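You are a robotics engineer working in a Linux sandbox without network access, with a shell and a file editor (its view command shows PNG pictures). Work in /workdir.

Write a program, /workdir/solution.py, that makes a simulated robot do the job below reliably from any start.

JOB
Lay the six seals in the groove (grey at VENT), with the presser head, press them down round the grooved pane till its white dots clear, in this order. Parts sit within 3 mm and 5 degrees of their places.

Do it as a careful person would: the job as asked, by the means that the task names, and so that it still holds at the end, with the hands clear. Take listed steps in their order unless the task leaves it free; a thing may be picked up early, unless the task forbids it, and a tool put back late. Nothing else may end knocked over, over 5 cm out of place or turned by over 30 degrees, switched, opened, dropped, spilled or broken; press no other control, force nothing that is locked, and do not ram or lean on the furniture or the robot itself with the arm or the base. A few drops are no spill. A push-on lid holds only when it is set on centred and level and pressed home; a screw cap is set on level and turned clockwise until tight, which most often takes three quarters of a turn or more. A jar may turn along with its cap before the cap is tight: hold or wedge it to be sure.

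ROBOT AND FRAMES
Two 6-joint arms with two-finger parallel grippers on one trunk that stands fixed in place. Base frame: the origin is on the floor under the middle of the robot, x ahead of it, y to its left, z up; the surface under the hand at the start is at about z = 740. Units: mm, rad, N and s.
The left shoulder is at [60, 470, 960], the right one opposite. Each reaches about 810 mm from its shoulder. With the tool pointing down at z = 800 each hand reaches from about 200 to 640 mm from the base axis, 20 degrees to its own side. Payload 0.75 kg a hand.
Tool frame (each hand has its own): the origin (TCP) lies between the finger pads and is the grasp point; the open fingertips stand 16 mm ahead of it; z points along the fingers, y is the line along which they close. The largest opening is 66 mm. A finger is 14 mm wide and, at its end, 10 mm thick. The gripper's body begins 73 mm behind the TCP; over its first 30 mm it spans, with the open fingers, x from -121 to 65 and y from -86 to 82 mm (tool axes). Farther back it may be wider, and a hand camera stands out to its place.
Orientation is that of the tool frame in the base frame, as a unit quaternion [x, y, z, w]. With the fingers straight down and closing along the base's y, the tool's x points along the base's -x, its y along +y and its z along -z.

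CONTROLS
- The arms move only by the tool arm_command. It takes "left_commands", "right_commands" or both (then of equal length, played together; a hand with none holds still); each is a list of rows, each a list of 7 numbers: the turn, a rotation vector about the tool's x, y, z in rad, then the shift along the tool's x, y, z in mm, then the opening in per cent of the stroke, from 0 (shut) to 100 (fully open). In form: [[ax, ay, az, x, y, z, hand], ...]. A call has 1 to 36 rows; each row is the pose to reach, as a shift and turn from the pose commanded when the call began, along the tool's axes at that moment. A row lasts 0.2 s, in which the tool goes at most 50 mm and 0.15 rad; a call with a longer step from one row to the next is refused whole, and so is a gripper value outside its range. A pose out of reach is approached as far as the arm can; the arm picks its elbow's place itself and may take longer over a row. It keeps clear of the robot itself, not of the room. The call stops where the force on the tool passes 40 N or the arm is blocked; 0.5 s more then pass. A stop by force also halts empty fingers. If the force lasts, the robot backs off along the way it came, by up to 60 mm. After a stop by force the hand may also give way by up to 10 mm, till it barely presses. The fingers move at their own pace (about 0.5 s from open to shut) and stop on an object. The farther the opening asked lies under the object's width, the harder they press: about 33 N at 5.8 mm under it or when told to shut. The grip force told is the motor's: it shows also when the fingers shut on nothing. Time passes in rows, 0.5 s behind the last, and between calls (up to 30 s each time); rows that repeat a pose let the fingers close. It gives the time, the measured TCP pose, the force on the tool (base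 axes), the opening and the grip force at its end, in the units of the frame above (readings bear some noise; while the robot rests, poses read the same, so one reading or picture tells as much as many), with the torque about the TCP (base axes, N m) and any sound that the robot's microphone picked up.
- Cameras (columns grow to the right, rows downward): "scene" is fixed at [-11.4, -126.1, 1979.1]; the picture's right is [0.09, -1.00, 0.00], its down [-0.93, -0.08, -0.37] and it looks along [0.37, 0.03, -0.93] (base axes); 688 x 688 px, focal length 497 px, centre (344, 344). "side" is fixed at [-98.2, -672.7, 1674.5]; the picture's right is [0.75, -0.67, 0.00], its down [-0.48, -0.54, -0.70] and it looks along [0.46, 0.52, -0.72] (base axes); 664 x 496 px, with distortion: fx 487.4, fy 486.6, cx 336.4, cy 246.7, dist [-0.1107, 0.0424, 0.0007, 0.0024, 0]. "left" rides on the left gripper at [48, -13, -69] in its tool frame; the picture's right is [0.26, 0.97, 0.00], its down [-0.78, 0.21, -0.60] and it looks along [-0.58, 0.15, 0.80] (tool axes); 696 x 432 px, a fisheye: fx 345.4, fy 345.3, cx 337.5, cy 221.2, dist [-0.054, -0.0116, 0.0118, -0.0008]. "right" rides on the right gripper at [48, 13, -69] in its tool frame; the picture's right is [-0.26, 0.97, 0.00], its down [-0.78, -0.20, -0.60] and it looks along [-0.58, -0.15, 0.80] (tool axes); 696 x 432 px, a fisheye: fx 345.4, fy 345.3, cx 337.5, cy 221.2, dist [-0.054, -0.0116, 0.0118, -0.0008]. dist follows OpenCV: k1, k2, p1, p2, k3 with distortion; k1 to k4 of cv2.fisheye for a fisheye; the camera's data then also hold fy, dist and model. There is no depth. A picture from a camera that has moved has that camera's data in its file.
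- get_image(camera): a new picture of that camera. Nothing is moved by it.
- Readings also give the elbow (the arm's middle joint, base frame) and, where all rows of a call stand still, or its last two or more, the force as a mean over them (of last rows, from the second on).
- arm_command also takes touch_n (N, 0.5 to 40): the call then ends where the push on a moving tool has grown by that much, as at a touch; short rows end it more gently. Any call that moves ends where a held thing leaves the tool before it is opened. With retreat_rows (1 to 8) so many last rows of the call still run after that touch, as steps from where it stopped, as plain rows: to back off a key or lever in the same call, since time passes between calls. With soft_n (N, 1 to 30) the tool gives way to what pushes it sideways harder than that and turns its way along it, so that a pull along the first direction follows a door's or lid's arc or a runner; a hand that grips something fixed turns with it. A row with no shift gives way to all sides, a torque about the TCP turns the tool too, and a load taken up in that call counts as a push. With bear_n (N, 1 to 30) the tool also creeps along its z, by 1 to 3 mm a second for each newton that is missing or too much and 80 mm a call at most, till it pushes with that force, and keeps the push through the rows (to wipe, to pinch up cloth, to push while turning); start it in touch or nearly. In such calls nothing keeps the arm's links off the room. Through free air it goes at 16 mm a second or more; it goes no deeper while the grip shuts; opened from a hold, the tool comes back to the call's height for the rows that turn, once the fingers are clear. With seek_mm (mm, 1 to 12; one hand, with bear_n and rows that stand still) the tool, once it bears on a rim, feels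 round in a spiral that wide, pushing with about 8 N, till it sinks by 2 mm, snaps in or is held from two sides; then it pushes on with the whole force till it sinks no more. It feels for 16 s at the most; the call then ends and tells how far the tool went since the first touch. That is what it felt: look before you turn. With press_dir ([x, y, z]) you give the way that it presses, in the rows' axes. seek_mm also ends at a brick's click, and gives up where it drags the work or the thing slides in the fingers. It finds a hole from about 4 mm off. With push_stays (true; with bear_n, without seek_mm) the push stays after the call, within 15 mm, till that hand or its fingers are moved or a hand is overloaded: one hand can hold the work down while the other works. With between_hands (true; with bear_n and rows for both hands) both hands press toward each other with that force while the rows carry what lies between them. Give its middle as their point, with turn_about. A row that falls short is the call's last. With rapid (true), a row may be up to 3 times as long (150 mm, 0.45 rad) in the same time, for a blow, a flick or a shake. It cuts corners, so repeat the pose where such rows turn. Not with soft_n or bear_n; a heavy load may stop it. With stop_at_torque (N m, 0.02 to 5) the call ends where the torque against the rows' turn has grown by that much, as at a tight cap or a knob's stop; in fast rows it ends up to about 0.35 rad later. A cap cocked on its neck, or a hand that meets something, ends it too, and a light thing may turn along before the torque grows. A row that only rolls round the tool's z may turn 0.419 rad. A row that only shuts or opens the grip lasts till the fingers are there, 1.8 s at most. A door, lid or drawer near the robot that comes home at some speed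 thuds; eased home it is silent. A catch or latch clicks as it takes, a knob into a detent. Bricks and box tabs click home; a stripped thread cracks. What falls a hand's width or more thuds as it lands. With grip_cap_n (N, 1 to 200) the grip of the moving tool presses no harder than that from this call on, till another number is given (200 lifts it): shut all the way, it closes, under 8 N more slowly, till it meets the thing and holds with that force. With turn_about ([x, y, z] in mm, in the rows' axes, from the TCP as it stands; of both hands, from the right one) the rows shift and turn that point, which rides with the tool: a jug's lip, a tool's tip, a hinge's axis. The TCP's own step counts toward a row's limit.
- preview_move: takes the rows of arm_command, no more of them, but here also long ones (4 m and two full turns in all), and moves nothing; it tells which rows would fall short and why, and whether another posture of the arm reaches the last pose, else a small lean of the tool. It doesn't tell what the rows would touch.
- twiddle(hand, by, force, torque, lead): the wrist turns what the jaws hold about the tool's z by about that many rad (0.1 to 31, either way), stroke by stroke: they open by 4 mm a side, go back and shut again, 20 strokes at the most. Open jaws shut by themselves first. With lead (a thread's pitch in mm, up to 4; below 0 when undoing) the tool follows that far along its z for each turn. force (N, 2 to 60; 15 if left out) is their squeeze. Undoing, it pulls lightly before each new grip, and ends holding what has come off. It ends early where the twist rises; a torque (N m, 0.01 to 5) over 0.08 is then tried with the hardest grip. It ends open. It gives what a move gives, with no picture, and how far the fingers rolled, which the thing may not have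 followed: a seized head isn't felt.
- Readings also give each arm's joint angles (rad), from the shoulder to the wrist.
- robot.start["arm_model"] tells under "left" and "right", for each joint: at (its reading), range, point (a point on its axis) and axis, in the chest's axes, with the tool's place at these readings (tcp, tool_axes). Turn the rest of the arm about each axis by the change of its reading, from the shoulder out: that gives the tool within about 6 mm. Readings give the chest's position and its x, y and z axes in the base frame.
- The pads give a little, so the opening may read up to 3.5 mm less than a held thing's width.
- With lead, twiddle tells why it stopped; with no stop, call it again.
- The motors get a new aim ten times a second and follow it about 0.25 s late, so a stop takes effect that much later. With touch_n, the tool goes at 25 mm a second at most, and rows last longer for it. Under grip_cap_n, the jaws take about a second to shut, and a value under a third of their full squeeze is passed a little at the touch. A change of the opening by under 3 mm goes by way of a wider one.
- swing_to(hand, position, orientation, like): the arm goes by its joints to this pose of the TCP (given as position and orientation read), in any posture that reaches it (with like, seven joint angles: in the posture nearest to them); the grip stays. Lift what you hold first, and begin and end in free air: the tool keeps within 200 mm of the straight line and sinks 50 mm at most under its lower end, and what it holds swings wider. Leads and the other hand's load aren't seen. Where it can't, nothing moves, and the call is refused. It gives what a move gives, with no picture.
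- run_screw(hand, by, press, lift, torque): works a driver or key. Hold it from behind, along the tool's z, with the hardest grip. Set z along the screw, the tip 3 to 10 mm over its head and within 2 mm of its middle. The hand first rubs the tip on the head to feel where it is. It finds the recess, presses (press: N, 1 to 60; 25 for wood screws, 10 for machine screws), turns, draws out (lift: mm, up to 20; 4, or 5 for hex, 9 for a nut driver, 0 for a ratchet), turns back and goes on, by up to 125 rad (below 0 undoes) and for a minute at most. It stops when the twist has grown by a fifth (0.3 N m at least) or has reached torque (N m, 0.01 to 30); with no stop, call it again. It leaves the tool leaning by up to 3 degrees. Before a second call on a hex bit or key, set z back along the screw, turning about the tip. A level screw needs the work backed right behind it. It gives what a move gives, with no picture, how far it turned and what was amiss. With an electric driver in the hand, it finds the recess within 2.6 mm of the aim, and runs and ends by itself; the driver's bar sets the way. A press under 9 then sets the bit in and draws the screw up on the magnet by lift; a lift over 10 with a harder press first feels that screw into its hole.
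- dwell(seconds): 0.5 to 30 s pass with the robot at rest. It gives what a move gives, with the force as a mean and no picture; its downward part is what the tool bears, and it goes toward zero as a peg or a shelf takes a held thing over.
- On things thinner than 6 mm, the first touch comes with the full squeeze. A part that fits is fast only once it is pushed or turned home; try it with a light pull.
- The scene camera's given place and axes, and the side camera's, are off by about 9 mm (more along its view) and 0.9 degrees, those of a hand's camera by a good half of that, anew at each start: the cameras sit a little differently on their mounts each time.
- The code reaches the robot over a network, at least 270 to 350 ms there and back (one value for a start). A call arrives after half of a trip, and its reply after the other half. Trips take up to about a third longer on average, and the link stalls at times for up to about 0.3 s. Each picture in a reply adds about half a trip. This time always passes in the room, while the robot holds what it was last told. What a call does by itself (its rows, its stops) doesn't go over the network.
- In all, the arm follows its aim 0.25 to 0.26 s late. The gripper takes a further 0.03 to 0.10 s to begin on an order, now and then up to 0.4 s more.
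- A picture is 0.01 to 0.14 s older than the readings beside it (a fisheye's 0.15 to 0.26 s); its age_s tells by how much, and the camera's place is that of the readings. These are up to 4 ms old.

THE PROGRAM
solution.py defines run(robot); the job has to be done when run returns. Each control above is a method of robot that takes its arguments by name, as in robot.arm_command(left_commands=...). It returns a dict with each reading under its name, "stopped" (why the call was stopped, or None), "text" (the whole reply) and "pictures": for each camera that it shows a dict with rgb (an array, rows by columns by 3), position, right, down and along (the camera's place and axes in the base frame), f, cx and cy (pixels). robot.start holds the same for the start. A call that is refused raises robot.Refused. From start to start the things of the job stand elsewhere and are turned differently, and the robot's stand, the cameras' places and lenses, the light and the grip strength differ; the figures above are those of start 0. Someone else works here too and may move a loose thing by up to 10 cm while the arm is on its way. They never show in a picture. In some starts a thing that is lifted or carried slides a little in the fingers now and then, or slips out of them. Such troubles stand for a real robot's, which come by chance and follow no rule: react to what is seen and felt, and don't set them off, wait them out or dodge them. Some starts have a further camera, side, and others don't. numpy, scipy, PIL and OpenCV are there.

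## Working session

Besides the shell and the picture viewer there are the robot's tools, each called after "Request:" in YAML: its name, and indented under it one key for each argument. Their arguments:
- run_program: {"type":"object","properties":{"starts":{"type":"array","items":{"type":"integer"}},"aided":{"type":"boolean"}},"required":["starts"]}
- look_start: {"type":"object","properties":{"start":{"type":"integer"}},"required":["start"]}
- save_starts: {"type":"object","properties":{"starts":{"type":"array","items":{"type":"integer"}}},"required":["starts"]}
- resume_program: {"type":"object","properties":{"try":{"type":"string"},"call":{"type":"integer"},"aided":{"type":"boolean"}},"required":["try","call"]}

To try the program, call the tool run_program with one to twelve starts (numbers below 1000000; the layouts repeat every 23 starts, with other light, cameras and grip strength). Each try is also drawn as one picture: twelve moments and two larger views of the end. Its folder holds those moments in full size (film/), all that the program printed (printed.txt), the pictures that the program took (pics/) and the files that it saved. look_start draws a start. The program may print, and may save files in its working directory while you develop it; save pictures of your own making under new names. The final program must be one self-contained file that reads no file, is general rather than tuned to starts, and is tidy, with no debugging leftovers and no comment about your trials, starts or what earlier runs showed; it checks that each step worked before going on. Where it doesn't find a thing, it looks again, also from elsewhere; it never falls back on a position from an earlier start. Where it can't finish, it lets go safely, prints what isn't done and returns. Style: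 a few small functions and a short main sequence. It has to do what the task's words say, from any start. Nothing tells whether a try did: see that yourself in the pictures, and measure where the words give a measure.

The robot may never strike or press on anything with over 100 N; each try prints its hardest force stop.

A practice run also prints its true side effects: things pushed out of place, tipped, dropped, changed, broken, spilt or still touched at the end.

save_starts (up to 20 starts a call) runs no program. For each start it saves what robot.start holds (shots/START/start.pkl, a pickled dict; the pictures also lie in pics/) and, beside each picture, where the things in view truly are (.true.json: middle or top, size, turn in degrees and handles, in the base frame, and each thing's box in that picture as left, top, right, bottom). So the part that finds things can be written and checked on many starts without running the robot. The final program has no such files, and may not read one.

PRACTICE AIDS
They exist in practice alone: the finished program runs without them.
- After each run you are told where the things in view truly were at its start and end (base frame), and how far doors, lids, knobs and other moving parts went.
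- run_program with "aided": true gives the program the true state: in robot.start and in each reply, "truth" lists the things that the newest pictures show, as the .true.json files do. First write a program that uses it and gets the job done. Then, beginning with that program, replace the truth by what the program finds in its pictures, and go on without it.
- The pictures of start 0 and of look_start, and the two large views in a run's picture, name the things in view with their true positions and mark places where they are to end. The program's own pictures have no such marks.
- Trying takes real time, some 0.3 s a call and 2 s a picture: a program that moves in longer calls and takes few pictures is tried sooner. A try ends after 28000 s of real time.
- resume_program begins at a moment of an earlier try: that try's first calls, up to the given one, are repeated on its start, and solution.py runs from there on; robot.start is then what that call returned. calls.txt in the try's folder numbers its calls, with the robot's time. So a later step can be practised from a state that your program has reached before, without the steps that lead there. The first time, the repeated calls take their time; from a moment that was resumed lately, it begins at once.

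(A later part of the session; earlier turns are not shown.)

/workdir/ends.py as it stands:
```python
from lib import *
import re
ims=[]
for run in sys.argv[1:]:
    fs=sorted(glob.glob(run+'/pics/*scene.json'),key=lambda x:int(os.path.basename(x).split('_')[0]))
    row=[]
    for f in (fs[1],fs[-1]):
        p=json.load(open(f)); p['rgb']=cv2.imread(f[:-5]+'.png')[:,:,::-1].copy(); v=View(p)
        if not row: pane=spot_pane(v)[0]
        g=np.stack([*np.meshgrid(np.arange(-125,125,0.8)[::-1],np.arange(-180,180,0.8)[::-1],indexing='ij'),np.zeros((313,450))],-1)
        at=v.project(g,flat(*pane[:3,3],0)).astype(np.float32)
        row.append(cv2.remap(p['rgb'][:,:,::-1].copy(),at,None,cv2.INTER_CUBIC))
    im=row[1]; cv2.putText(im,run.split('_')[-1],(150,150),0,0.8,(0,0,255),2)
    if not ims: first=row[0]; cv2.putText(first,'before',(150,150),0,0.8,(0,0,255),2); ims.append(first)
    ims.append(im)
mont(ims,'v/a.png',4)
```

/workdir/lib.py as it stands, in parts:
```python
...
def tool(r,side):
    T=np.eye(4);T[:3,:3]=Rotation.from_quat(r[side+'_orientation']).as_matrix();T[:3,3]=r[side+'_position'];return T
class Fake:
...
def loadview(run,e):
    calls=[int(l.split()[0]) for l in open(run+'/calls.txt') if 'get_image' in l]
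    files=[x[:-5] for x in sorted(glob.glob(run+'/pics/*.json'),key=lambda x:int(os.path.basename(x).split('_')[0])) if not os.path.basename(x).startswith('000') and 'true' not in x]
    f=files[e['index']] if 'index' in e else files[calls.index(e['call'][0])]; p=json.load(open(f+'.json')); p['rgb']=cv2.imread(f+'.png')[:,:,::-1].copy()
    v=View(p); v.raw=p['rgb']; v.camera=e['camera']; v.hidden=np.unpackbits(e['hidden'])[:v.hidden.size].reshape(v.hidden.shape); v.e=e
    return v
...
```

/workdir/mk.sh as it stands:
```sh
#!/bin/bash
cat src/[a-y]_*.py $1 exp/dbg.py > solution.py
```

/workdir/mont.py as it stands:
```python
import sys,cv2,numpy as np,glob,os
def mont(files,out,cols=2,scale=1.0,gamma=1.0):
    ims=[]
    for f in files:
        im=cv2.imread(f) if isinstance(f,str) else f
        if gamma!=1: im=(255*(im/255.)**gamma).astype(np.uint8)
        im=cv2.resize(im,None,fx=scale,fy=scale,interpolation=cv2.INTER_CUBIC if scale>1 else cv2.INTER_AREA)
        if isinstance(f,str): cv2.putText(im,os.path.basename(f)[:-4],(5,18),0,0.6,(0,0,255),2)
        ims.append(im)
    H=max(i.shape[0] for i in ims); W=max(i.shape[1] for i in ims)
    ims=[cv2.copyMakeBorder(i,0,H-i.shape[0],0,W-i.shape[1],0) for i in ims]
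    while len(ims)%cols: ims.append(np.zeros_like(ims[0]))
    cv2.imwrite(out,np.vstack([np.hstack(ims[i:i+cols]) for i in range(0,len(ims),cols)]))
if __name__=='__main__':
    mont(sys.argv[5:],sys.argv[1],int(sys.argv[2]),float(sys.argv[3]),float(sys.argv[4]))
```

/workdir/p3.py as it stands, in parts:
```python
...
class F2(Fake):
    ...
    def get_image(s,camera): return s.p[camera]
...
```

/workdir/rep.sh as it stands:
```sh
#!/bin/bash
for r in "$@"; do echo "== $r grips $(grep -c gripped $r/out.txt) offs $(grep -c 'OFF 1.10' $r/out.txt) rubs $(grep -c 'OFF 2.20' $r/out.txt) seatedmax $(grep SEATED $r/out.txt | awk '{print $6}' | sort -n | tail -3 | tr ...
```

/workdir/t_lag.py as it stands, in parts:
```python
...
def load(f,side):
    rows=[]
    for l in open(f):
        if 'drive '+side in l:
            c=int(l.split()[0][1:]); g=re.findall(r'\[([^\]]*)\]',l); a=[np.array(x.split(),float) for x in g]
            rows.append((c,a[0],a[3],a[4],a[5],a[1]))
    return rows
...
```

View /workdir/v/a.png

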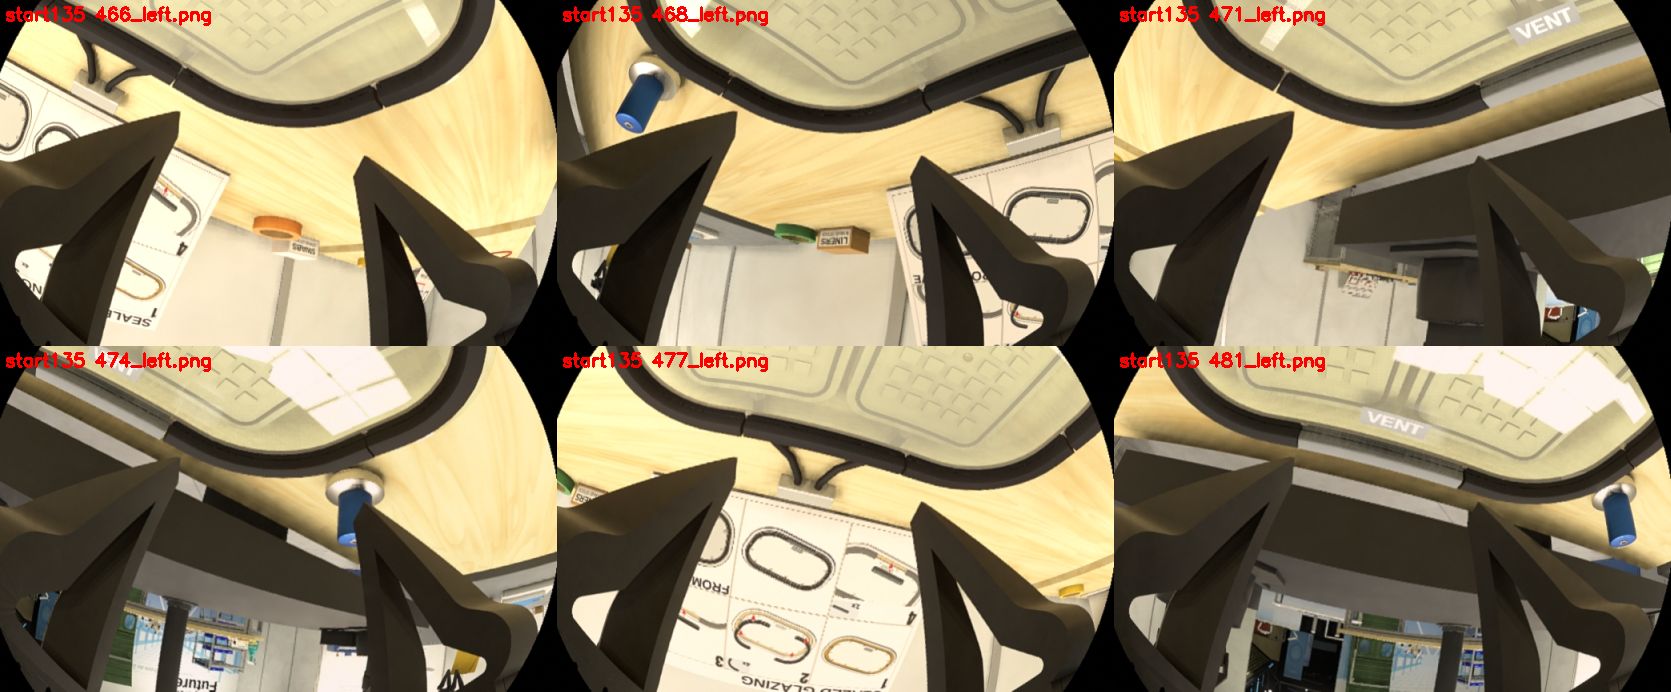

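```bash
cd /workdir && sed -n '92,122p' runs/057_start135/calls.txt | tr '\n' ';'; python3 - <<'EOF'
from lib import *
run='runs/057_start135'
calls=[int(l.split()[0]) for l in open(run+'/calls.txt') if 'get_image' in l]
files=[x[:-5] for x in sorted(glob.glob(run+'/pics/*.json'),key=lambda x:int(os.path.basename(x).split('_')[0])) if not os.path.basename(x).startswith('000') and 'true' not in x]
ims=[]
for c,f in zip(calls,files):
    if 96<=c<=122:
        p=json.load(open(f+'.json')); print(c,f,p['position'])
        im=cv2.resize(cv2.imread(f+'.png'),(600,372)); cv2.putText(im,str(c),(5,20),0,0.7,(0,0,255),2); ims.append(im)
mont(ims,'v/a.png',3)
EOF
```

```text
92 206.3 s arm_command;93 207.3 s arm_command;94 208.3 s arm_command;95 209.3 s arm_command;96 210.9 s arm_command;97 213.1 s arm_command;98 213.4 s get_image;99 218.0 s arm_command;100 218.3 s get_image;101 219.9 s arm_command;102 220.2 s get_image;103 222.6 s arm_command;104 223.6 s arm_command;105 224.7 s arm_command;106 225.7 s arm_command;107 226.9 s arm_command;108 228.1 s arm_command;109 233.3 s arm_command;110 234.3 s arm_command;111 235.4 s arm_command;112 236.5 s swing_to;113 238.0 s arm_command;114 239.4 s arm_command;115 241.7 s arm_command;116 246.9 s arm_command;117 249.9 s arm_command;118 250.2 s get_image;119 260.6 s arm_command;120 260.9 s get_image;121 268.6 s arm_command;122 268.9 s get_image;98 runs/057_start135/pics/121_left [285.5, 9.8, 902.7]
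100 runs/057_start135/pics/123_left [322.3, 439.6, 903.0]
102 runs/057_start135/pics/125_left [318.8, 439.8, 882.4]
118 runs/057_start135/pics/144_scene [216.7, 368.8, 1830.4]
120 runs/057_start135/pics/146_left [234.3, 354.5, 962.0]
122 runs/057_start135/pics/149_left [253.9, 379.8, 890.5]
```

View /workdir/v/a.png

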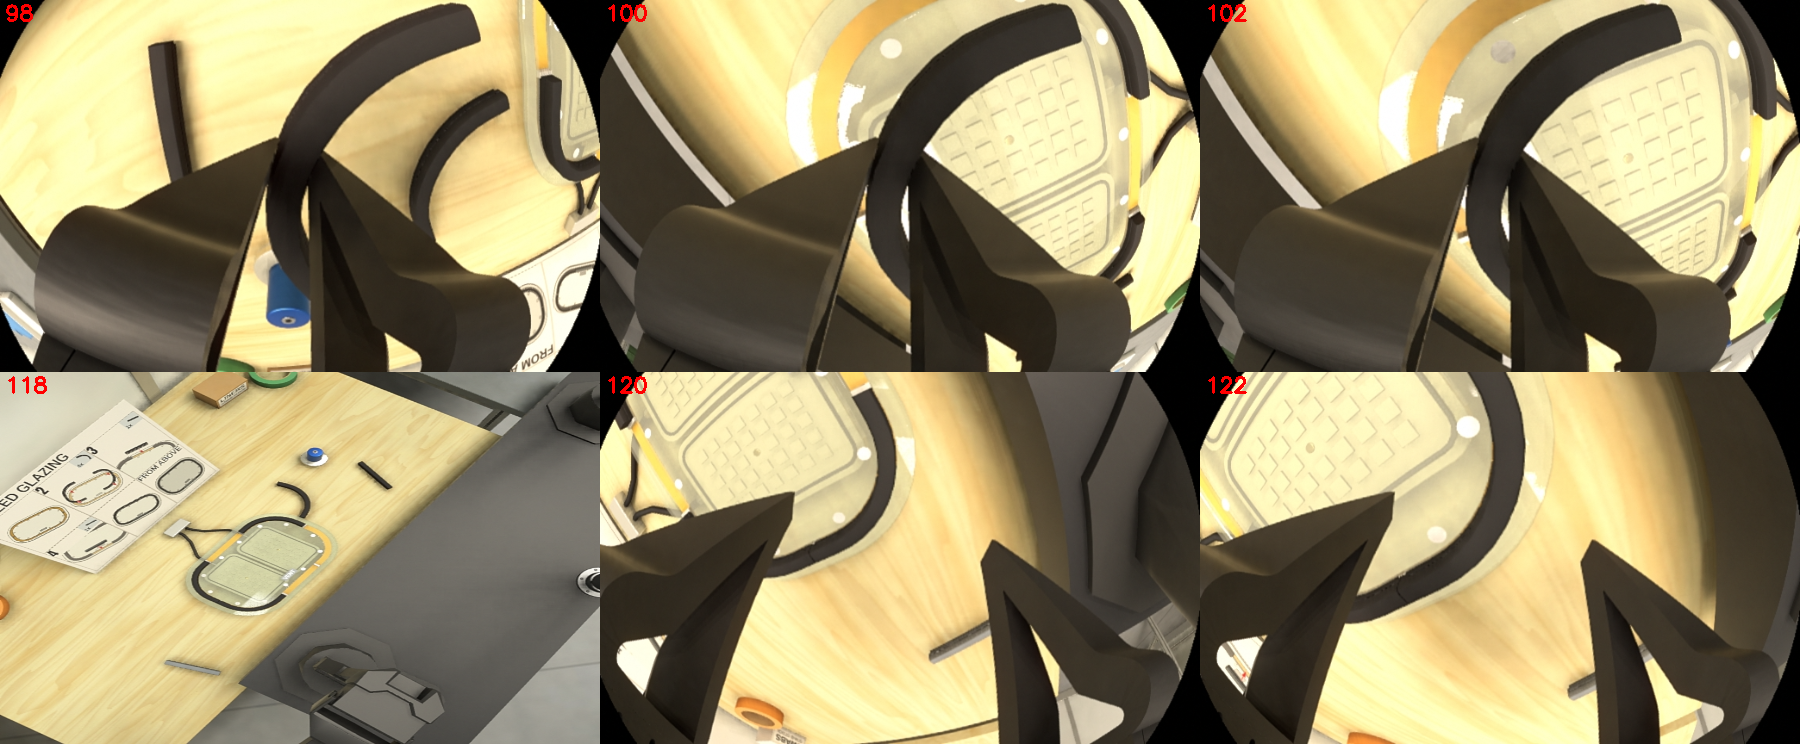

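```bash
cd /workdir && cat > solution.py <<'EOF'
def run(robot):
    s=robot.start
    print({k:s[k] for k in s if k.startswith('left_')})
    r=robot.dwell(seconds=0.5)
    print({k:r[k] for k in r if k.startswith('left_')})
    r=robot.get_image(camera='left')
    print([ (t['name'],t['centre'],t['yaw'],t['tilt'],t['foot_top_z']) for t in r['truth'] if 'corner' in t['name']])
EOF
```

```text
(no output)
```

Request:
resume_program:
  try: "057_start135"
  call: 109
  aided: true

```text
start 135: the program ran to its end; ended at 231 s after 2 calls; force stops 0; side effects: seal corner3 is still touched; picture: runs/058_start135/film.png
truly, at the start (base frame, mm): corner seal middle [408.0, 77.0, 748.0], turned 148.0 degrees; corner seal middle [527.0, 635.0, 748.0], turned 110.0 degrees; corner seal middle [353.0, 534.0, 748.0], turned 174.0 degrees; corner seal middle [336.0, 7.0, 748.0], turned 144.0 degrees; straight seal middle [321.0, -79.0, 748.0], turned -22.0 degrees; vent seal middle [271.0, 632.0, 748.0], turned 16.0 degrees; presser head middle [457.0, -56.0, 769.0], turned -58.0 degrees; grooved pane middle [343.0, 295.0, 766.0], turned -90.0 degrees; seal leaflet middle [691.0, 295.0, 873.0], turned -90.0 degrees
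truly, at the end (base frame, mm): corner seal middle [408.0, 77.0, 748.0], turned 148.0 degrees; corner seal middle [401.0, 182.0, 774.0], turned -135.0 degrees; corner seal middle [401.0, 408.0, 774.0], turned -46.0 degrees; corner seal middle [285.0, 409.0, 774.0], turned 45.0 degrees; straight seal middle [321.0, -79.0, 748.0], turned -22.0 degrees; vent seal middle [271.0, 632.0, 748.0], turned 16.0 degrees; presser head middle [457.0, -56.0, 769.0], turned -58.0 degrees; grooved pane middle [343.0, 295.0, 766.0], turned -90.0 degrees; seal leaflet middle [691.0, 295.0, 873.0], turned -90.0 degrees
{'left_position': [273.1, 420.2, 786.0], 'left_orientation': [0.927, 0.375, -0.004, -0.014], 'left_wrist_force': [2.8, 2.9, 5.3], 'left_torque': [0.16, -0.01, -0.05], 'left_gripper_width': 11.9, 'left_finger_force': 26.0, 'left_joint angles': [0.248, 0.093, 0.0, 2.578, -0.04, 0.494, -2.091], 'left_elbow': [145.5, 449.1, 1252.3]}
{'left_position': [273.1, 420.2, 786.0], 'left_orientation': [0.927, 0.375, -0.004, -0.014], 'left_wrist_force': [2.9, 2.9, 5.4], 'left_mean force': [2.9, 3.35, 5.81], 'left_torque': [0.16, 0.06, -0.02], 'left_gripper_width': 11.9, 'left_finger_force': 25.9, 'left_joint angles': [0.248, 0.093, 0.0, 2.578, -0.04, 0.492, -2.091], 'left_elbow': [145.5, 449.1, 1252.3]}
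[('corner seal', [408.0, 77.0, 748.0], 148.0, 0, [740.0, 755.0]), ('corner seal', [401.0, 182.0, 774.0], -135.0, 0, [766.0, 781.0]), ('corner seal', [401.0, 408.0, 774.0], -46.0, 0, [766.0, 781.0]), ('corner seal', [285.0, 409.0, 774.0], 45.0, 0, [766.0, 782.0])]
```

Request:
resume_program:
  try: "057_start135"
  call: 110
  aided: true

```text
start 135: the program ran to its end; ended at 232 s after 2 calls; force stops 0; side effects: seal corner3 is still touched; picture: runs/059_start135/film.png
truly, at the start (base frame, mm): corner seal middle [408.0, 77.0, 748.0], turned 148.0 degrees; corner seal middle [527.0, 635.0, 748.0], turned 110.0 degrees; corner seal middle [353.0, 534.0, 748.0], turned 174.0 degrees; corner seal middle [336.0, 7.0, 748.0], turned 144.0 degrees; straight seal middle [321.0, -79.0, 748.0], turned -22.0 degrees; vent seal middle [271.0, 632.0, 748.0], turned 16.0 degrees; presser head middle [457.0, -56.0, 769.0], turned -58.0 degrees; grooved pane middle [343.0, 295.0, 766.0], turned -90.0 degrees; seal leaflet middle [691.0, 295.0, 873.0], turned -90.0 degrees
truly, at the end (base frame, mm): corner seal middle [408.0, 77.0, 748.0], turned 148.0 degrees; corner seal middle [401.0, 182.0, 774.0], turned -135.0 degrees; corner seal middle [401.0, 408.0, 774.0], turned -46.0 degrees; corner seal middle [285.0, 409.0, 774.0], turned 45.0 degrees; straight seal middle [321.0, -79.0, 748.0], turned -22.0 degrees; vent seal middle [271.0, 632.0, 748.0], turned 16.0 degrees; presser head middle [457.0, -56.0, 769.0], turned -58.0 degrees; grooved pane middle [343.0, 295.0, 766.0], turned -90.0 degrees; seal leaflet middle [691.0, 295.0, 873.0], turned -90.0 degrees
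{'left_position': [273.1, 420.2, 786.0], 'left_orientation': [0.927, 0.374, -0.004, -0.014], 'left_wrist_force': [-0.8, 1.2, -2.1], 'left_torque': [-0.08, -0.28, 0.1], 'left_gripper_width': 11.9, 'left_finger_force': 26.0, 'left_joint angles': [0.248, 0.093, 0.0, 2.578, -0.04, 0.494, -2.093], 'left_elbow': [145.5, 449.1, 1252.3]}
{'left_position': [273.2, 420.2, 786.1], 'left_orientation': [0.927, 0.374, -0.004, -0.014], 'left_wrist_force': [-0.5, 0.9, -2.4], 'left_mean force': [-0.72, 1.42, -2.05], 'left_torque': [-0.05, -0.14, 0.11], 'left_gripper_width': 11.9, 'left_finger_force': 25.9, 'left_joint angles': [0.248, 0.093, 0.0, 2.578, -0.04, 0.494, -2.093], 'left_elbow': [145.5, 449.1, 1252.3]}
[('corner seal', [408.0, 77.0, 748.0], 148.0, 0, [740.0, 755.0]), ('corner seal', [401.0, 182.0, 774.0], -135.0, 0, [766.0, 781.0]), ('corner seal', [401.0, 408.0, 774.0], -46.0, 0, [766.0, 781.0]), ('corner seal', [285.0, 409.0, 774.0], 45.0, 0, [766.0, 782.0])]
```

Request:
resume_program:
  try: "057_start135"
  call: 111
  aided: true

```text
start 135: the program ran to its end; ended at 234 s after 2 calls; force stops 0; side effects: none; picture: runs/060_start135/film.png
truly, at the start (base frame, mm): corner seal middle [408.0, 77.0, 748.0], turned 148.0 degrees; corner seal middle [527.0, 635.0, 748.0], turned 110.0 degrees; corner seal middle [353.0, 534.0, 748.0], turned 174.0 degrees; corner seal middle [336.0, 7.0, 748.0], turned 144.0 degrees; straight seal middle [321.0, -79.0, 748.0], turned -22.0 degrees; vent seal middle [271.0, 632.0, 748.0], turned 16.0 degrees; presser head middle [457.0, -56.0, 769.0], turned -58.0 degrees; grooved pane middle [343.0, 295.0, 766.0], turned -90.0 degrees; seal leaflet middle [691.0, 295.0, 873.0], turned -90.0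 degrees
truly, at the end (base frame, mm): corner seal middle [408.0, 77.0, 748.0], turned 148.0 degrees; corner seal middle [401.0, 182.0, 774.0], turned -135.0 degrees; corner seal middle [401.0, 408.0, 774.0], turned -46.0 degrees; corner seal middle [285.0, 409.0, 774.0], turned 44.0 degrees; straight seal middle [321.0, -79.0, 748.0], turned -22.0 degrees; vent seal middle [271.0, 632.0, 748.0], turned 16.0 degrees; presser head middle [457.0, -56.0, 769.0], turned -58.0 degrees; grooved pane middle [343.0, 295.0, 766.0], turned -90.0 degrees; seal leaflet middle [691.0, 295.0, 873.0], turned -90.0 degrees
{'left_position': [270.6, 423.0, 786.1], 'left_orientation': [0.928, 0.372, -0.008, -0.017], 'left_wrist_force': [-2.4, 4.5, 9.1], 'left_mean force': [-2.79, 4.59, 7.89], 'left_torque': [0.04, -0.19, 0.04], 'left_gripper_width': 22.6, 'left_finger_force': 0.0, 'left_joint angles': [0.237, 0.091, 0.0, 2.581, -0.04, 0.501, -2.107], 'left_elbow': [142.7, 449.0, 1254.6]}
{'left_position': [270.5, 423.1, 786.1], 'left_orientation': [0.928, 0.372, -0.008, -0.017], 'left_wrist_force': [-2.0, 4.7, 10.1], 'left_mean force': [-2.6, 4.69, 9.28], 'left_torque': [0.01, -0.03, 0.05], 'left_gripper_width': 22.9, 'left_finger_force': 0.1, 'left_joint angles': [0.237, 0.091, 0.0, 2.583, -0.04, 0.501, -2.107], 'left_elbow': [142.7, 449.0, 1254.6]}
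[('corner seal', [408.0, 77.0, 748.0], 148.0, 0, [740.0, 755.0]), ('corner seal', [401.0, 182.0, 774.0], -135.0, 0, [766.0, 781.0]), ('corner seal', [401.0, 408.0, 774.0], -46.0, 0, [766.0, 781.0]), ('corner seal', [285.0, 409.0, 774.0], 44.0, 0, [766.0, 781.0])]
```

```bash
cd /workdir && cp final_v3.py solution.py; ls runs | tail -4
```

```text
057_start135
058_start135
059_start135
060_start135
```

```bash
cd /workdir && ./mk.sh exp/none.py; df -h /workdir | tail -1
```

```text
/dev/vda        252G  7.5G   74G  10% /
```

Request:
run_program:
  starts: [136,137,138,139,140,141,142,143,144,145,146,147]
  aided: true

```text
start 136: the program ran to its end; ended at 797 s after 391 calls; force stops 0; side effects: none; picture: runs/061_start136/film.png
truly, at the start (base frame, mm): corner seal middle [451.0, 66.0, 748.0], turned -72.0 degrees; corner seal middle [538.0, 515.0, 748.0], turned -23.0 degrees; corner seal middle [330.0, 504.0, 748.0], turned 17.0 degrees; corner seal middle [275.0, 151.0, 748.0], turned 105.0 degrees; straight seal middle [337.0, -12.0, 748.0], turned 34.0 degrees; vent seal middle [345.0, 648.0, 748.0], turned -123.0 degrees; presser head middle [594.0, -32.0, 769.0], turned -162.0 degrees; grooved pane middle [413.0, 295.0, 766.0], turned -90.0 degrees
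truly, at the end (base frame, mm): corner seal middle [471.0, 409.0, 774.0], turned -45.0 degrees; corner seal middle [472.0, 183.0, 774.0], turned -134.0 degrees; corner seal middle [355.0, 408.0, 774.0], turned 45.0 degrees; corner seal middle [355.0, 182.0, 774.0], turned 135.0 degrees; straight seal middle [503.0, 296.0, 774.0], turned 90.0 degrees; vent seal middle [324.0, 295.0, 774.0], turned 90.0 degrees; presser head middle [596.0, -32.0, 769.0], turned -160.0 degrees; grooved pane middle [413.0, 295.0, 766.0], turned -90.0 degrees

start 137: the program ran to its end; ended at 884 s after 419 calls; force stops 0; side effects: none; picture: runs/061_start137/film.png
truly, at the start (base frame, mm): corner seal middle [523.0, -36.0, 748.0], turned 50.0 degrees; corner seal middle [543.0, 406.0, 748.0], turned -157.0 degrees; corner seal middle [351.0, 413.0, 748.0], turned 108.0 degrees; corner seal middle [386.0, -51.0, 748.0], turned 43.0 degrees; straight seal middle [382.0, -173.0, 748.0], turned -104.0 degrees; vent seal middle [425.0, 536.0, 748.0], turned -42.0 degrees; presser head middle [585.0, -132.0, 769.0], turned -81.0 degrees; grooved pane middle [449.0, 189.0, 766.0], turned -90.0 degrees
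truly, at the end (base frame, mm): corner seal middle [390.0, 77.0, 774.0], turned 135.0 degrees; corner seal middle [506.0, 302.0, 774.0], turned -45.0 degrees; corner seal middle [507.0, 76.0, 774.0], turned -134.0 degrees; corner seal middle [390.0, 302.0, 774.0], turned 45.0 degrees; straight seal middle [539.0, 189.0, 774.0], turned -90.0 degrees; vent seal middle [359.0, 188.0, 774.0], turned 90.0 degrees; presser head middle [586.0, -132.0, 769.0], turned -82.0 degrees; grooved pane middle [449.0, 189.0, 766.0], turned -90.0 degrees

start 138: the program ran to its end; ended at 804 s after 381 calls; force stops 0; side effects: none; picture: runs/061_start138/film.png
truly, at the start (base frame, mm): corner seal middle [556.0, 27.0, 748.0], turned 130.0 degrees; corner seal middle [505.0, 501.0, 748.0], turned 41.0 degrees; corner seal middle [365.0, 410.0, 748.0], turned 9.0 degrees; corner seal middle [391.0, 53.0, 748.0], turned 145.0 degrees; straight seal middle [358.0, -142.0, 748.0], turned 15.0 degrees; vent seal middle [450.0, 635.0, 748.0], turned -10.0 degrees; presser head middle [539.0, -106.0, 769.0], turned -65.0 degrees; grooved pane middle [449.0, 260.0, 766.0], turned -90.0 degrees; seal leaflet middle [797.0, 260.0, 873.0], turned -90.0 degrees
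truly, at the end (base frame, mm): corner seal middle [391.0, 374.0, 774.0], turned 45.0 degrees; corner seal middle [507.0, 373.0, 774.0], turned -45.0 degrees; corner seal middle [390.0, 147.0, 774.0], turned 134.0 degrees; corner seal middle [507.0, 147.0, 774.0], turned -135.0 degrees; straight seal middle [538.0, 261.0, 774.0], turned 90.0 degrees; vent seal middle [359.0, 259.0, 774.0], turned 90.0 degrees; presser head middle [538.0, -106.0, 769.0], turned -64.0 degrees; grooved pane middle [449.0, 260.0, 766.0], turned -90.0 degrees

start 139: the program ran to its end; ended at 801 s after 383 calls; force stops 0; side effects: none; picture: runs/061_start139/film.png
truly, at the start (base frame, mm): corner seal middle [545.0, 45.0, 748.0], turned 163.0 degrees; corner seal middle [520.0, 470.0, 748.0], turned -126.0 degrees; corner seal middle [346.0, 445.0, 748.0], turned -155.0 degrees; corner seal middle [414.0, -38.0, 748.0], turned 159.0 degrees; straight seal middle [349.0, -124.0, 748.0], turned 178.0 degrees; vent seal middle [409.0, 608.0, 748.0], turned -33.0 degrees; presser head middle [616.0, -58.0, 769.0], turned -143.0 degrees; grooved pane middle [449.0, 260.0, 766.0], turned -90.0 degrees
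truly, at the end (base frame, mm): corner seal middle [390.0, 373.0, 774.0], turned 46.0 degrees; corner seal middle [506.0, 373.0, 774.0], turned -45.0 degrees; corner seal middle [390.0, 147.0, 774.0], turned 135.0 degrees; corner seal middle [507.0, 147.0, 774.0], turned -134.0 degrees; straight seal middle [539.0, 260.0, 774.0], turned -90.0 degrees; vent seal middle [358.0, 259.0, 774.0], turned 90.0 degrees; presser head middle [618.0, -57.0, 769.0], turned -135.0 degrees; grooved pane middle [449.0, 260.0, 766.0], turned -90.0 degrees

start 140: the program ran to its end; ended at 836 s after 403 calls; force stops 0; side effects: none; picture: runs/061_start140/film.png
truly, at the start (base frame, mm): corner seal middle [496.0, 29.0, 748.0], turned -114.0 degrees; corner seal middle [534.0, 474.0, 748.0], turned 145.0 degrees; corner seal middle [335.0, 448.0, 748.0], turned 92.0 degrees; corner seal middle [327.0, 121.0, 748.0], turned 98.0 degrees; straight seal middle [420.0, -39.0, 748.0], turned 125.0 degrees; vent seal middle [431.0, 641.0, 748.0], turned 131.0 degrees; presser head middle [593.0, -90.0, 769.0], turned -41.0 degrees; grooved pane middle [449.0, 260.0, 766.0], turned -90.0 degrees
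truly, at the end (base frame, mm): corner seal middle [390.0, 147.0, 774.0], turned 135.0 degrees; corner seal middle [507.0, 146.0, 774.0], turned -135.0 degrees; corner seal middle [507.0, 373.0, 774.0], turned -46.0 degrees; corner seal middle [391.0, 373.0, 774.0], turned 44.0 degrees; straight seal middle [539.0, 260.0, 774.0], turned 90.0 degrees; vent seal middle [358.0, 260.0, 774.0], turned -90.0 degrees; presser head middle [596.0, -87.0, 769.0], turned -43.0 degrees; grooved pane middle [449.0, 260.0, 766.0], turned -90.0 degrees
Trouble in seal_pane: stopped in row 7 (right hand): the held thing left the tool; the commanded pose is now the measured one

start 141: the program ran to its end; ended at 875 s after 420 calls; force stops 0; side effects: none; picture: runs/061_start141/film.png
truly, at the start (base frame, mm): corner seal middle [573.0, 12.0, 748.0], turned 154.0 degrees; corner seal middle [537.0, 403.0, 748.0], turned -30.0 degrees; corner seal middle [328.0, 356.0, 748.0], turned 20.0 degrees; corner seal middle [383.0, -59.0, 748.0], turned -158.0 degrees; straight seal middle [376.0, -176.0, 748.0], turned 9.0 degrees; vent seal middle [387.0, 489.0, 748.0], turned 119.0 degrees; presser head middle [663.0, -163.0, 769.0], turned 118.0 degrees; grooved pane middle [449.0, 189.0, 766.0], turned -90.0 degrees
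truly, at the end (base frame, mm): corner seal middle [391.0, 75.0, 774.0], turned 136.0 degrees; corner seal middle [506.0, 302.0, 774.0], turned -45.0 degrees; corner seal middle [507.0, 76.0, 774.0], turned -134.0 degrees; corner seal middle [390.0, 302.0, 774.0], turned 45.0 degrees; straight seal middle [539.0, 190.0, 774.0], turned 90.0 degrees; vent seal middle [358.0, 190.0, 774.0], turned -90.0 degrees; presser head middle [663.0, -162.0, 769.0], turned 120.0 degrees; grooved pane middle [449.0, 189.0, 766.0], turned -90.0 degrees

start 142: the program ran to its end; ended at 1314 s after 610 calls; force stops 0; side effects: none; picture: runs/061_start142/film.png
truly, at the start (base frame, mm): corner seal middle [526.0, 41.0, 748.0], turned -46.0 degrees; corner seal middle [531.0, 570.0, 748.0], turned -83.0 degrees; corner seal middle [325.0, 495.0, 748.0], turned 137.0 degrees; corner seal middle [320.0, 82.0, 748.0], turned 72.0 degrees; straight seal middle [399.0, -51.0, 748.0], turned -125.0 degrees; vent seal middle [288.0, 606.0, 748.0], turned 130.0 degrees; presser head middle [496.0, -88.0, 769.0], turned 27.0 degrees; grooved pane middle [413.0, 295.0, 766.0], turned -90.0 degrees
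truly, at the end (base frame, mm): corner seal middle [356.0, 182.0, 774.0], turned 135.0 degrees; corner seal middle [471.0, 408.0, 774.0], turned -46.0 degrees; corner seal middle [355.0, 408.0, 774.0], turned 45.0 degrees; corner seal middle [472.0, 182.0, 774.0], turned -134.0 degrees; straight seal middle [503.0, 295.0, 774.0], turned 90.0 degrees; vent seal middle [323.0, 296.0, 774.0], turned -90.0 degrees; presser head middle [496.0, -86.0, 769.0], turned 26.0 degrees; grooved pane middle [413.0, 295.0, 766.0], turned -90.0 degrees
Trouble in seal_pane: stopped in row 7 (left hand): the held thing left the tool; the commanded pose is now the measured one
Trouble in seal_pane: stopped in row 7 (left hand): the held thing left the tool; the commanded pose is now the measured one
Trouble in seal_pane: stopped in row 22 (left hand): the held thing left the tool; the commanded pose is now the measured one
Trouble in seal_pane: the fingers hold the seal too low to set it in the groove

start 143: the program ran to its end; ended at 870 s after 420 calls; force stops 0; side effects: none; picture: runs/061_start143/film.png
truly, at the start (base frame, mm): corner seal middle [545.0, -71.0, 748.0], turned 162.0 degrees; corner seal middle [561.0, 424.0, 748.0], turned 104.0 degrees; corner seal middle [374.0, 392.0, 748.0], turned 98.0 degrees; corner seal middle [368.0, -69.0, 748.0], turned 103.0 degrees; straight seal middle [392.0, -237.0, 748.0], turned 136.0 degrees; vent seal middle [454.0, 542.0, 748.0], turned -82.0 degrees; presser head middle [635.0, -178.0, 769.0], turned -171.0 degrees; grooved pane middle [449.0, 189.0, 766.0], turned -90.0 degrees
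truly, at the end (base frame, mm): corner seal middle [390.0, 77.0, 774.0], turned 134.0 degrees; corner seal middle [507.0, 302.0, 774.0], turned -45.0 degrees; corner seal middle [391.0, 303.0, 774.0], turned 44.0 degrees; corner seal middle [506.0, 77.0, 774.0], turned -135.0 degrees; straight seal middle [538.0, 190.0, 774.0], turned 90.0 degrees; vent seal middle [359.0, 190.0, 774.0], turned 90.0 degrees; presser head middle [637.0, -177.0, 769.0], turned -173.0 degrees; grooved pane middle [449.0, 189.0, 766.0], turned -90.0 degrees

start 144: the program ran to its end; ended at 914 s after 430 calls; force stops 0; side effects: none; picture: runs/061_start144/film.png
truly, at the start (base frame, mm): corner seal middle [532.0, -30.0, 748.0], turned 150.0 degrees; corner seal middle [606.0, 520.0, 748.0], turned 71.0 degrees; corner seal middle [457.0, 425.0, 748.0], turned 174.0 degrees; corner seal middle [372.0, 34.0, 748.0], turned -158.0 degrees; straight seal middle [430.0, -92.0, 748.0], turned -169.0 degrees; vent seal middle [418.0, 599.0, 748.0], turned -38.0 degrees; presser head middle [627.0, -113.0, 769.0], turned 141.0 degrees; grooved pane middle [449.0, 260.0, 766.0], turned -90.0 degrees
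truly, at the end (base frame, mm): corner seal middle [391.0, 373.0, 774.0], turned 45.0 degrees; corner seal middle [507.0, 148.0, 774.0], turned -135.0 degrees; corner seal middle [391.0, 147.0, 774.0], turned 135.0 degrees; corner seal middle [507.0, 373.0, 774.0], turned -46.0 degrees; straight seal middle [539.0, 260.0, 774.0], turned -90.0 degrees; vent seal middle [358.0, 260.0, 774.0], turned 90.0 degrees; presser head middle [628.0, -112.0, 769.0], turned 138.0 degrees; grooved pane middle [449.0, 260.0, 766.0], turned -90.0 degrees
Trouble in seal_pane: the corner can't be made out in the fingers

start 145: the program ran to its end; ended at 844 s after 415 calls; force stops 0; side effects: none; picture: runs/061_start145/film.png
truly, at the start (base frame, mm): corner seal middle [462.0, -63.0, 748.0], turned -174.0 degrees; corner seal middle [599.0, 453.0, 748.0], turned -169.0 degrees; corner seal middle [452.0, 380.0, 748.0], turned 179.0 degrees; corner seal middle [333.0, 28.0, 748.0], turned -115.0 degrees; straight seal middle [389.0, -135.0, 748.0], turned -42.0 degrees; vent seal middle [386.0, 491.0, 748.0], turned -171.0 degrees; presser head middle [641.0, -105.0, 769.0], turned -143.0 degrees; grooved pane middle [449.0, 189.0, 766.0], turned -90.0 degrees; seal leaflet middle [797.0, 189.0, 873.0], turned -90.0 degrees
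truly, at the end (base frame, mm): corner seal middle [391.0, 303.0, 774.0], turned 44.0 degrees; corner seal middle [506.0, 302.0, 774.0], turned -45.0 degrees; corner seal middle [390.0, 76.0, 774.0], turned 135.0 degrees; corner seal middle [507.0, 76.0, 774.0], turned -135.0 degrees; straight seal middle [539.0, 190.0, 774.0], turned -90.0 degrees; vent seal middle [359.0, 189.0, 774.0], turned 90.0 degrees; presser head middle [643.0, -102.0, 769.0], turned -139.0 degrees; grooved pane middle [449.0, 189.0, 766.0], turned -90.0 degrees

start 146: the program ran to its end; ended at 848 s after 401 calls; force stops 0; side effects: none; picture: runs/061_start146/film.png
truly, at the start (base frame, mm): corner seal middle [539.0, -15.0, 748.0], turned -178.0 degrees; corner seal middle [614.0, 610.0, 748.0], turned 122.0 degrees; corner seal middle [366.0, 469.0, 748.0], turned 27.0 degrees; corner seal middle [374.0, 51.0, 748.0], turned 144.0 degrees; straight seal middle [425.0, -99.0, 748.0], turned 5.0 degrees; vent seal middle [374.0, 625.0, 748.0], turned -147.0 degrees; presser head middle [602.0, -143.0, 769.0], turned 165.0 degrees; grooved pane middle [449.0, 260.0, 766.0], turned -90.0 degrees
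truly, at the end (base frame, mm): corner seal middle [391.0, 147.0, 774.0], turned 135.0 degrees; corner seal middle [507.0, 373.0, 774.0], turned -45.0 degrees; corner seal middle [391.0, 374.0, 774.0], turned 44.0 degrees; corner seal middle [506.0, 146.0, 774.0], turned -136.0 degrees; straight seal middle [539.0, 261.0, 774.0], turned 90.0 degrees; vent seal middle [359.0, 260.0, 774.0], turned 90.0 degrees; presser head middle [604.0, -142.0, 769.0], turned 165.0 degrees; grooved pane middle [449.0, 260.0, 766.0], turned -90.0 degrees
Trouble in seal_pane: the corner is not where it was

start 147: the program ran to its end; ended at 854 s after 400 calls; force stops 0; side effects: none; picture: runs/061_start147/film.png
truly, at the start (base frame, mm): corner seal middle [550.0, 81.0, 748.0], turned 97.0 degrees; corner seal middle [561.0, 551.0, 748.0], turned 54.0 degrees; corner seal middle [348.0, 457.0, 748.0], turned 168.0 degrees; corner seal middle [344.0, 102.0, 748.0], turned -13.0 degrees; straight seal middle [343.0, -60.0, 748.0], turned 73.0 degrees; vent seal middle [399.0, 609.0, 748.0], turned 145.0 degrees; presser head middle [569.0, -100.0, 769.0], turned -110.0 degrees; grooved pane middle [449.0, 260.0, 766.0], turned -90.0 degrees; seal leaflet middle [797.0, 260.0, 873.0], turned -90.0 degrees
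truly, at the end (base frame, mm): corner seal middle [506.0, 146.0, 774.0], turned -136.0 degrees; corner seal middle [507.0, 373.0, 774.0], turned -45.0 degrees; corner seal middle [391.0, 146.0, 774.0], turned 135.0 degrees; corner seal middle [391.0, 374.0, 774.0], turned 45.0 degrees; straight seal middle [539.0, 260.0, 774.0], turned 90.0 degrees; vent seal middle [359.0, 259.0, 774.0], turned -90.0 degrees; presser head middle [572.0, -98.0, 769.0], turned -118.0 degrees; grooved pane middle [449.0, 260.0, 766.0], turned -90.0 degrees
Trouble in seal_pane: the corner is not where it was
Trouble in seal_pane: the corner has slid in the fingers
```

```bash
cd /workdir && cp final_v3.py solution.py; python3 ends.py runs/061_*; ./rep.sh runs/061_* | grep -E "==" ; grep -E "TROUBLE|SOUND" runs/061_start14[24]/out.txt | sed 's/the commanded pose is now the measured one//' | cut -c1-260; cat runs/061_*/out.txt | grep " DOT " | awk '{print $6}' | sort -n | tail -8 | tr '\n' ' '
```

```text
== runs/061_start136 grips 10 offs 7 rubs 2 seatedmax 2.36 2.53 2.97  gripz -1.9 3.18 
== runs/061_start137 grips 11 offs 6 rubs 2 seatedmax 0.46 0.49 0.58  gripz -1.75 1.93 
== runs/061_start138 grips 10 offs 6 rubs 2 seatedmax 0.46 0.47 1.19  gripz -1. 2. 
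== runs/061_start139 grips 10 offs 6 rubs 2 seatedmax 0.69 0.74 4.72  gripz -2.04 1.87 
== runs/061_start140 grips 10 offs 6 rubs 4 seatedmax 0.68 0.72 0.73  gripz -2.31 2.17 
== runs/061_start141 grips 11 offs 6 rubs 2 seatedmax 0.65 0.78 0.80  gripz -0.58 2.3 
== runs/061_start142 grips 18 offs 10 rubs 6 seatedmax 4.34 4.49 6.93  gripz -6.17 2.15 
== runs/061_start143 grips 11 offs 6 rubs 1 seatedmax 0.51 0.52 0.61  gripz -2.87 3.11 
== runs/061_start144 grips 12 offs 6 rubs 1 seatedmax 0.41 0.62 0.65  gripz -1.82 2.5 
== runs/061_start145 grips 11 offs 6 rubs 3 seatedmax 0.52 0.63 0.72  gripz -1.12 1.5 
== runs/061_start146 grips 10 offs 6 rubs 3 seatedmax 0.50 0.53 0.54  gripz -2.42 2.9 
== runs/061_start147 grips 10 offs 6 rubs 4 seatedmax 0.62 0.66 5.58  gripz -1.03 1.85 
runs/061_start142/out.txt:#129 t272  TROUBLE stopped in row 7 (left hand): the held thing left the tool;  ['seal_pane', 'lay_seals', 'lay_seal', 'fetch', 'take', 'lift', 'move', '_spy_drive', 'drive', 'play']
runs/061_start142/out.txt:#153 t323  TROUBLE stopped in row 7 (left hand): the held thing left the tool;  ['seal_pane', 'lay_seals', 'lay_seal', 'fetch', 'take', 'lift', 'move', '_spy_drive', 'drive', 'play']
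runs/061_start142/out.txt:#289 t612  TROUBLE stopped in row 22 (left hand): the held thing left the tool;  ['seal_pane', 'lay_seals', 'lay_seal', 'lay', 'travel', '_spy_drive', 'drive', 'play']
runs/061_start142/out.txt:#374 t796  TROUBLE the fingers hold the seal too low to set it in the groove ['seal_pane', 'lay_seals', 'lay_seal', 'lay', 'short_of_glass']
runs/061_start144/out.txt:#75 t169  TROUBLE the corner can't be made out in the fingers ['seal_pane', 'lay_seals', 'lay_seal', 'fetch', 'take', 'measure_held', 'measure_held']
0.03 0.03 0.03 0.03 0.03 0.03 0.04 0.04 
```

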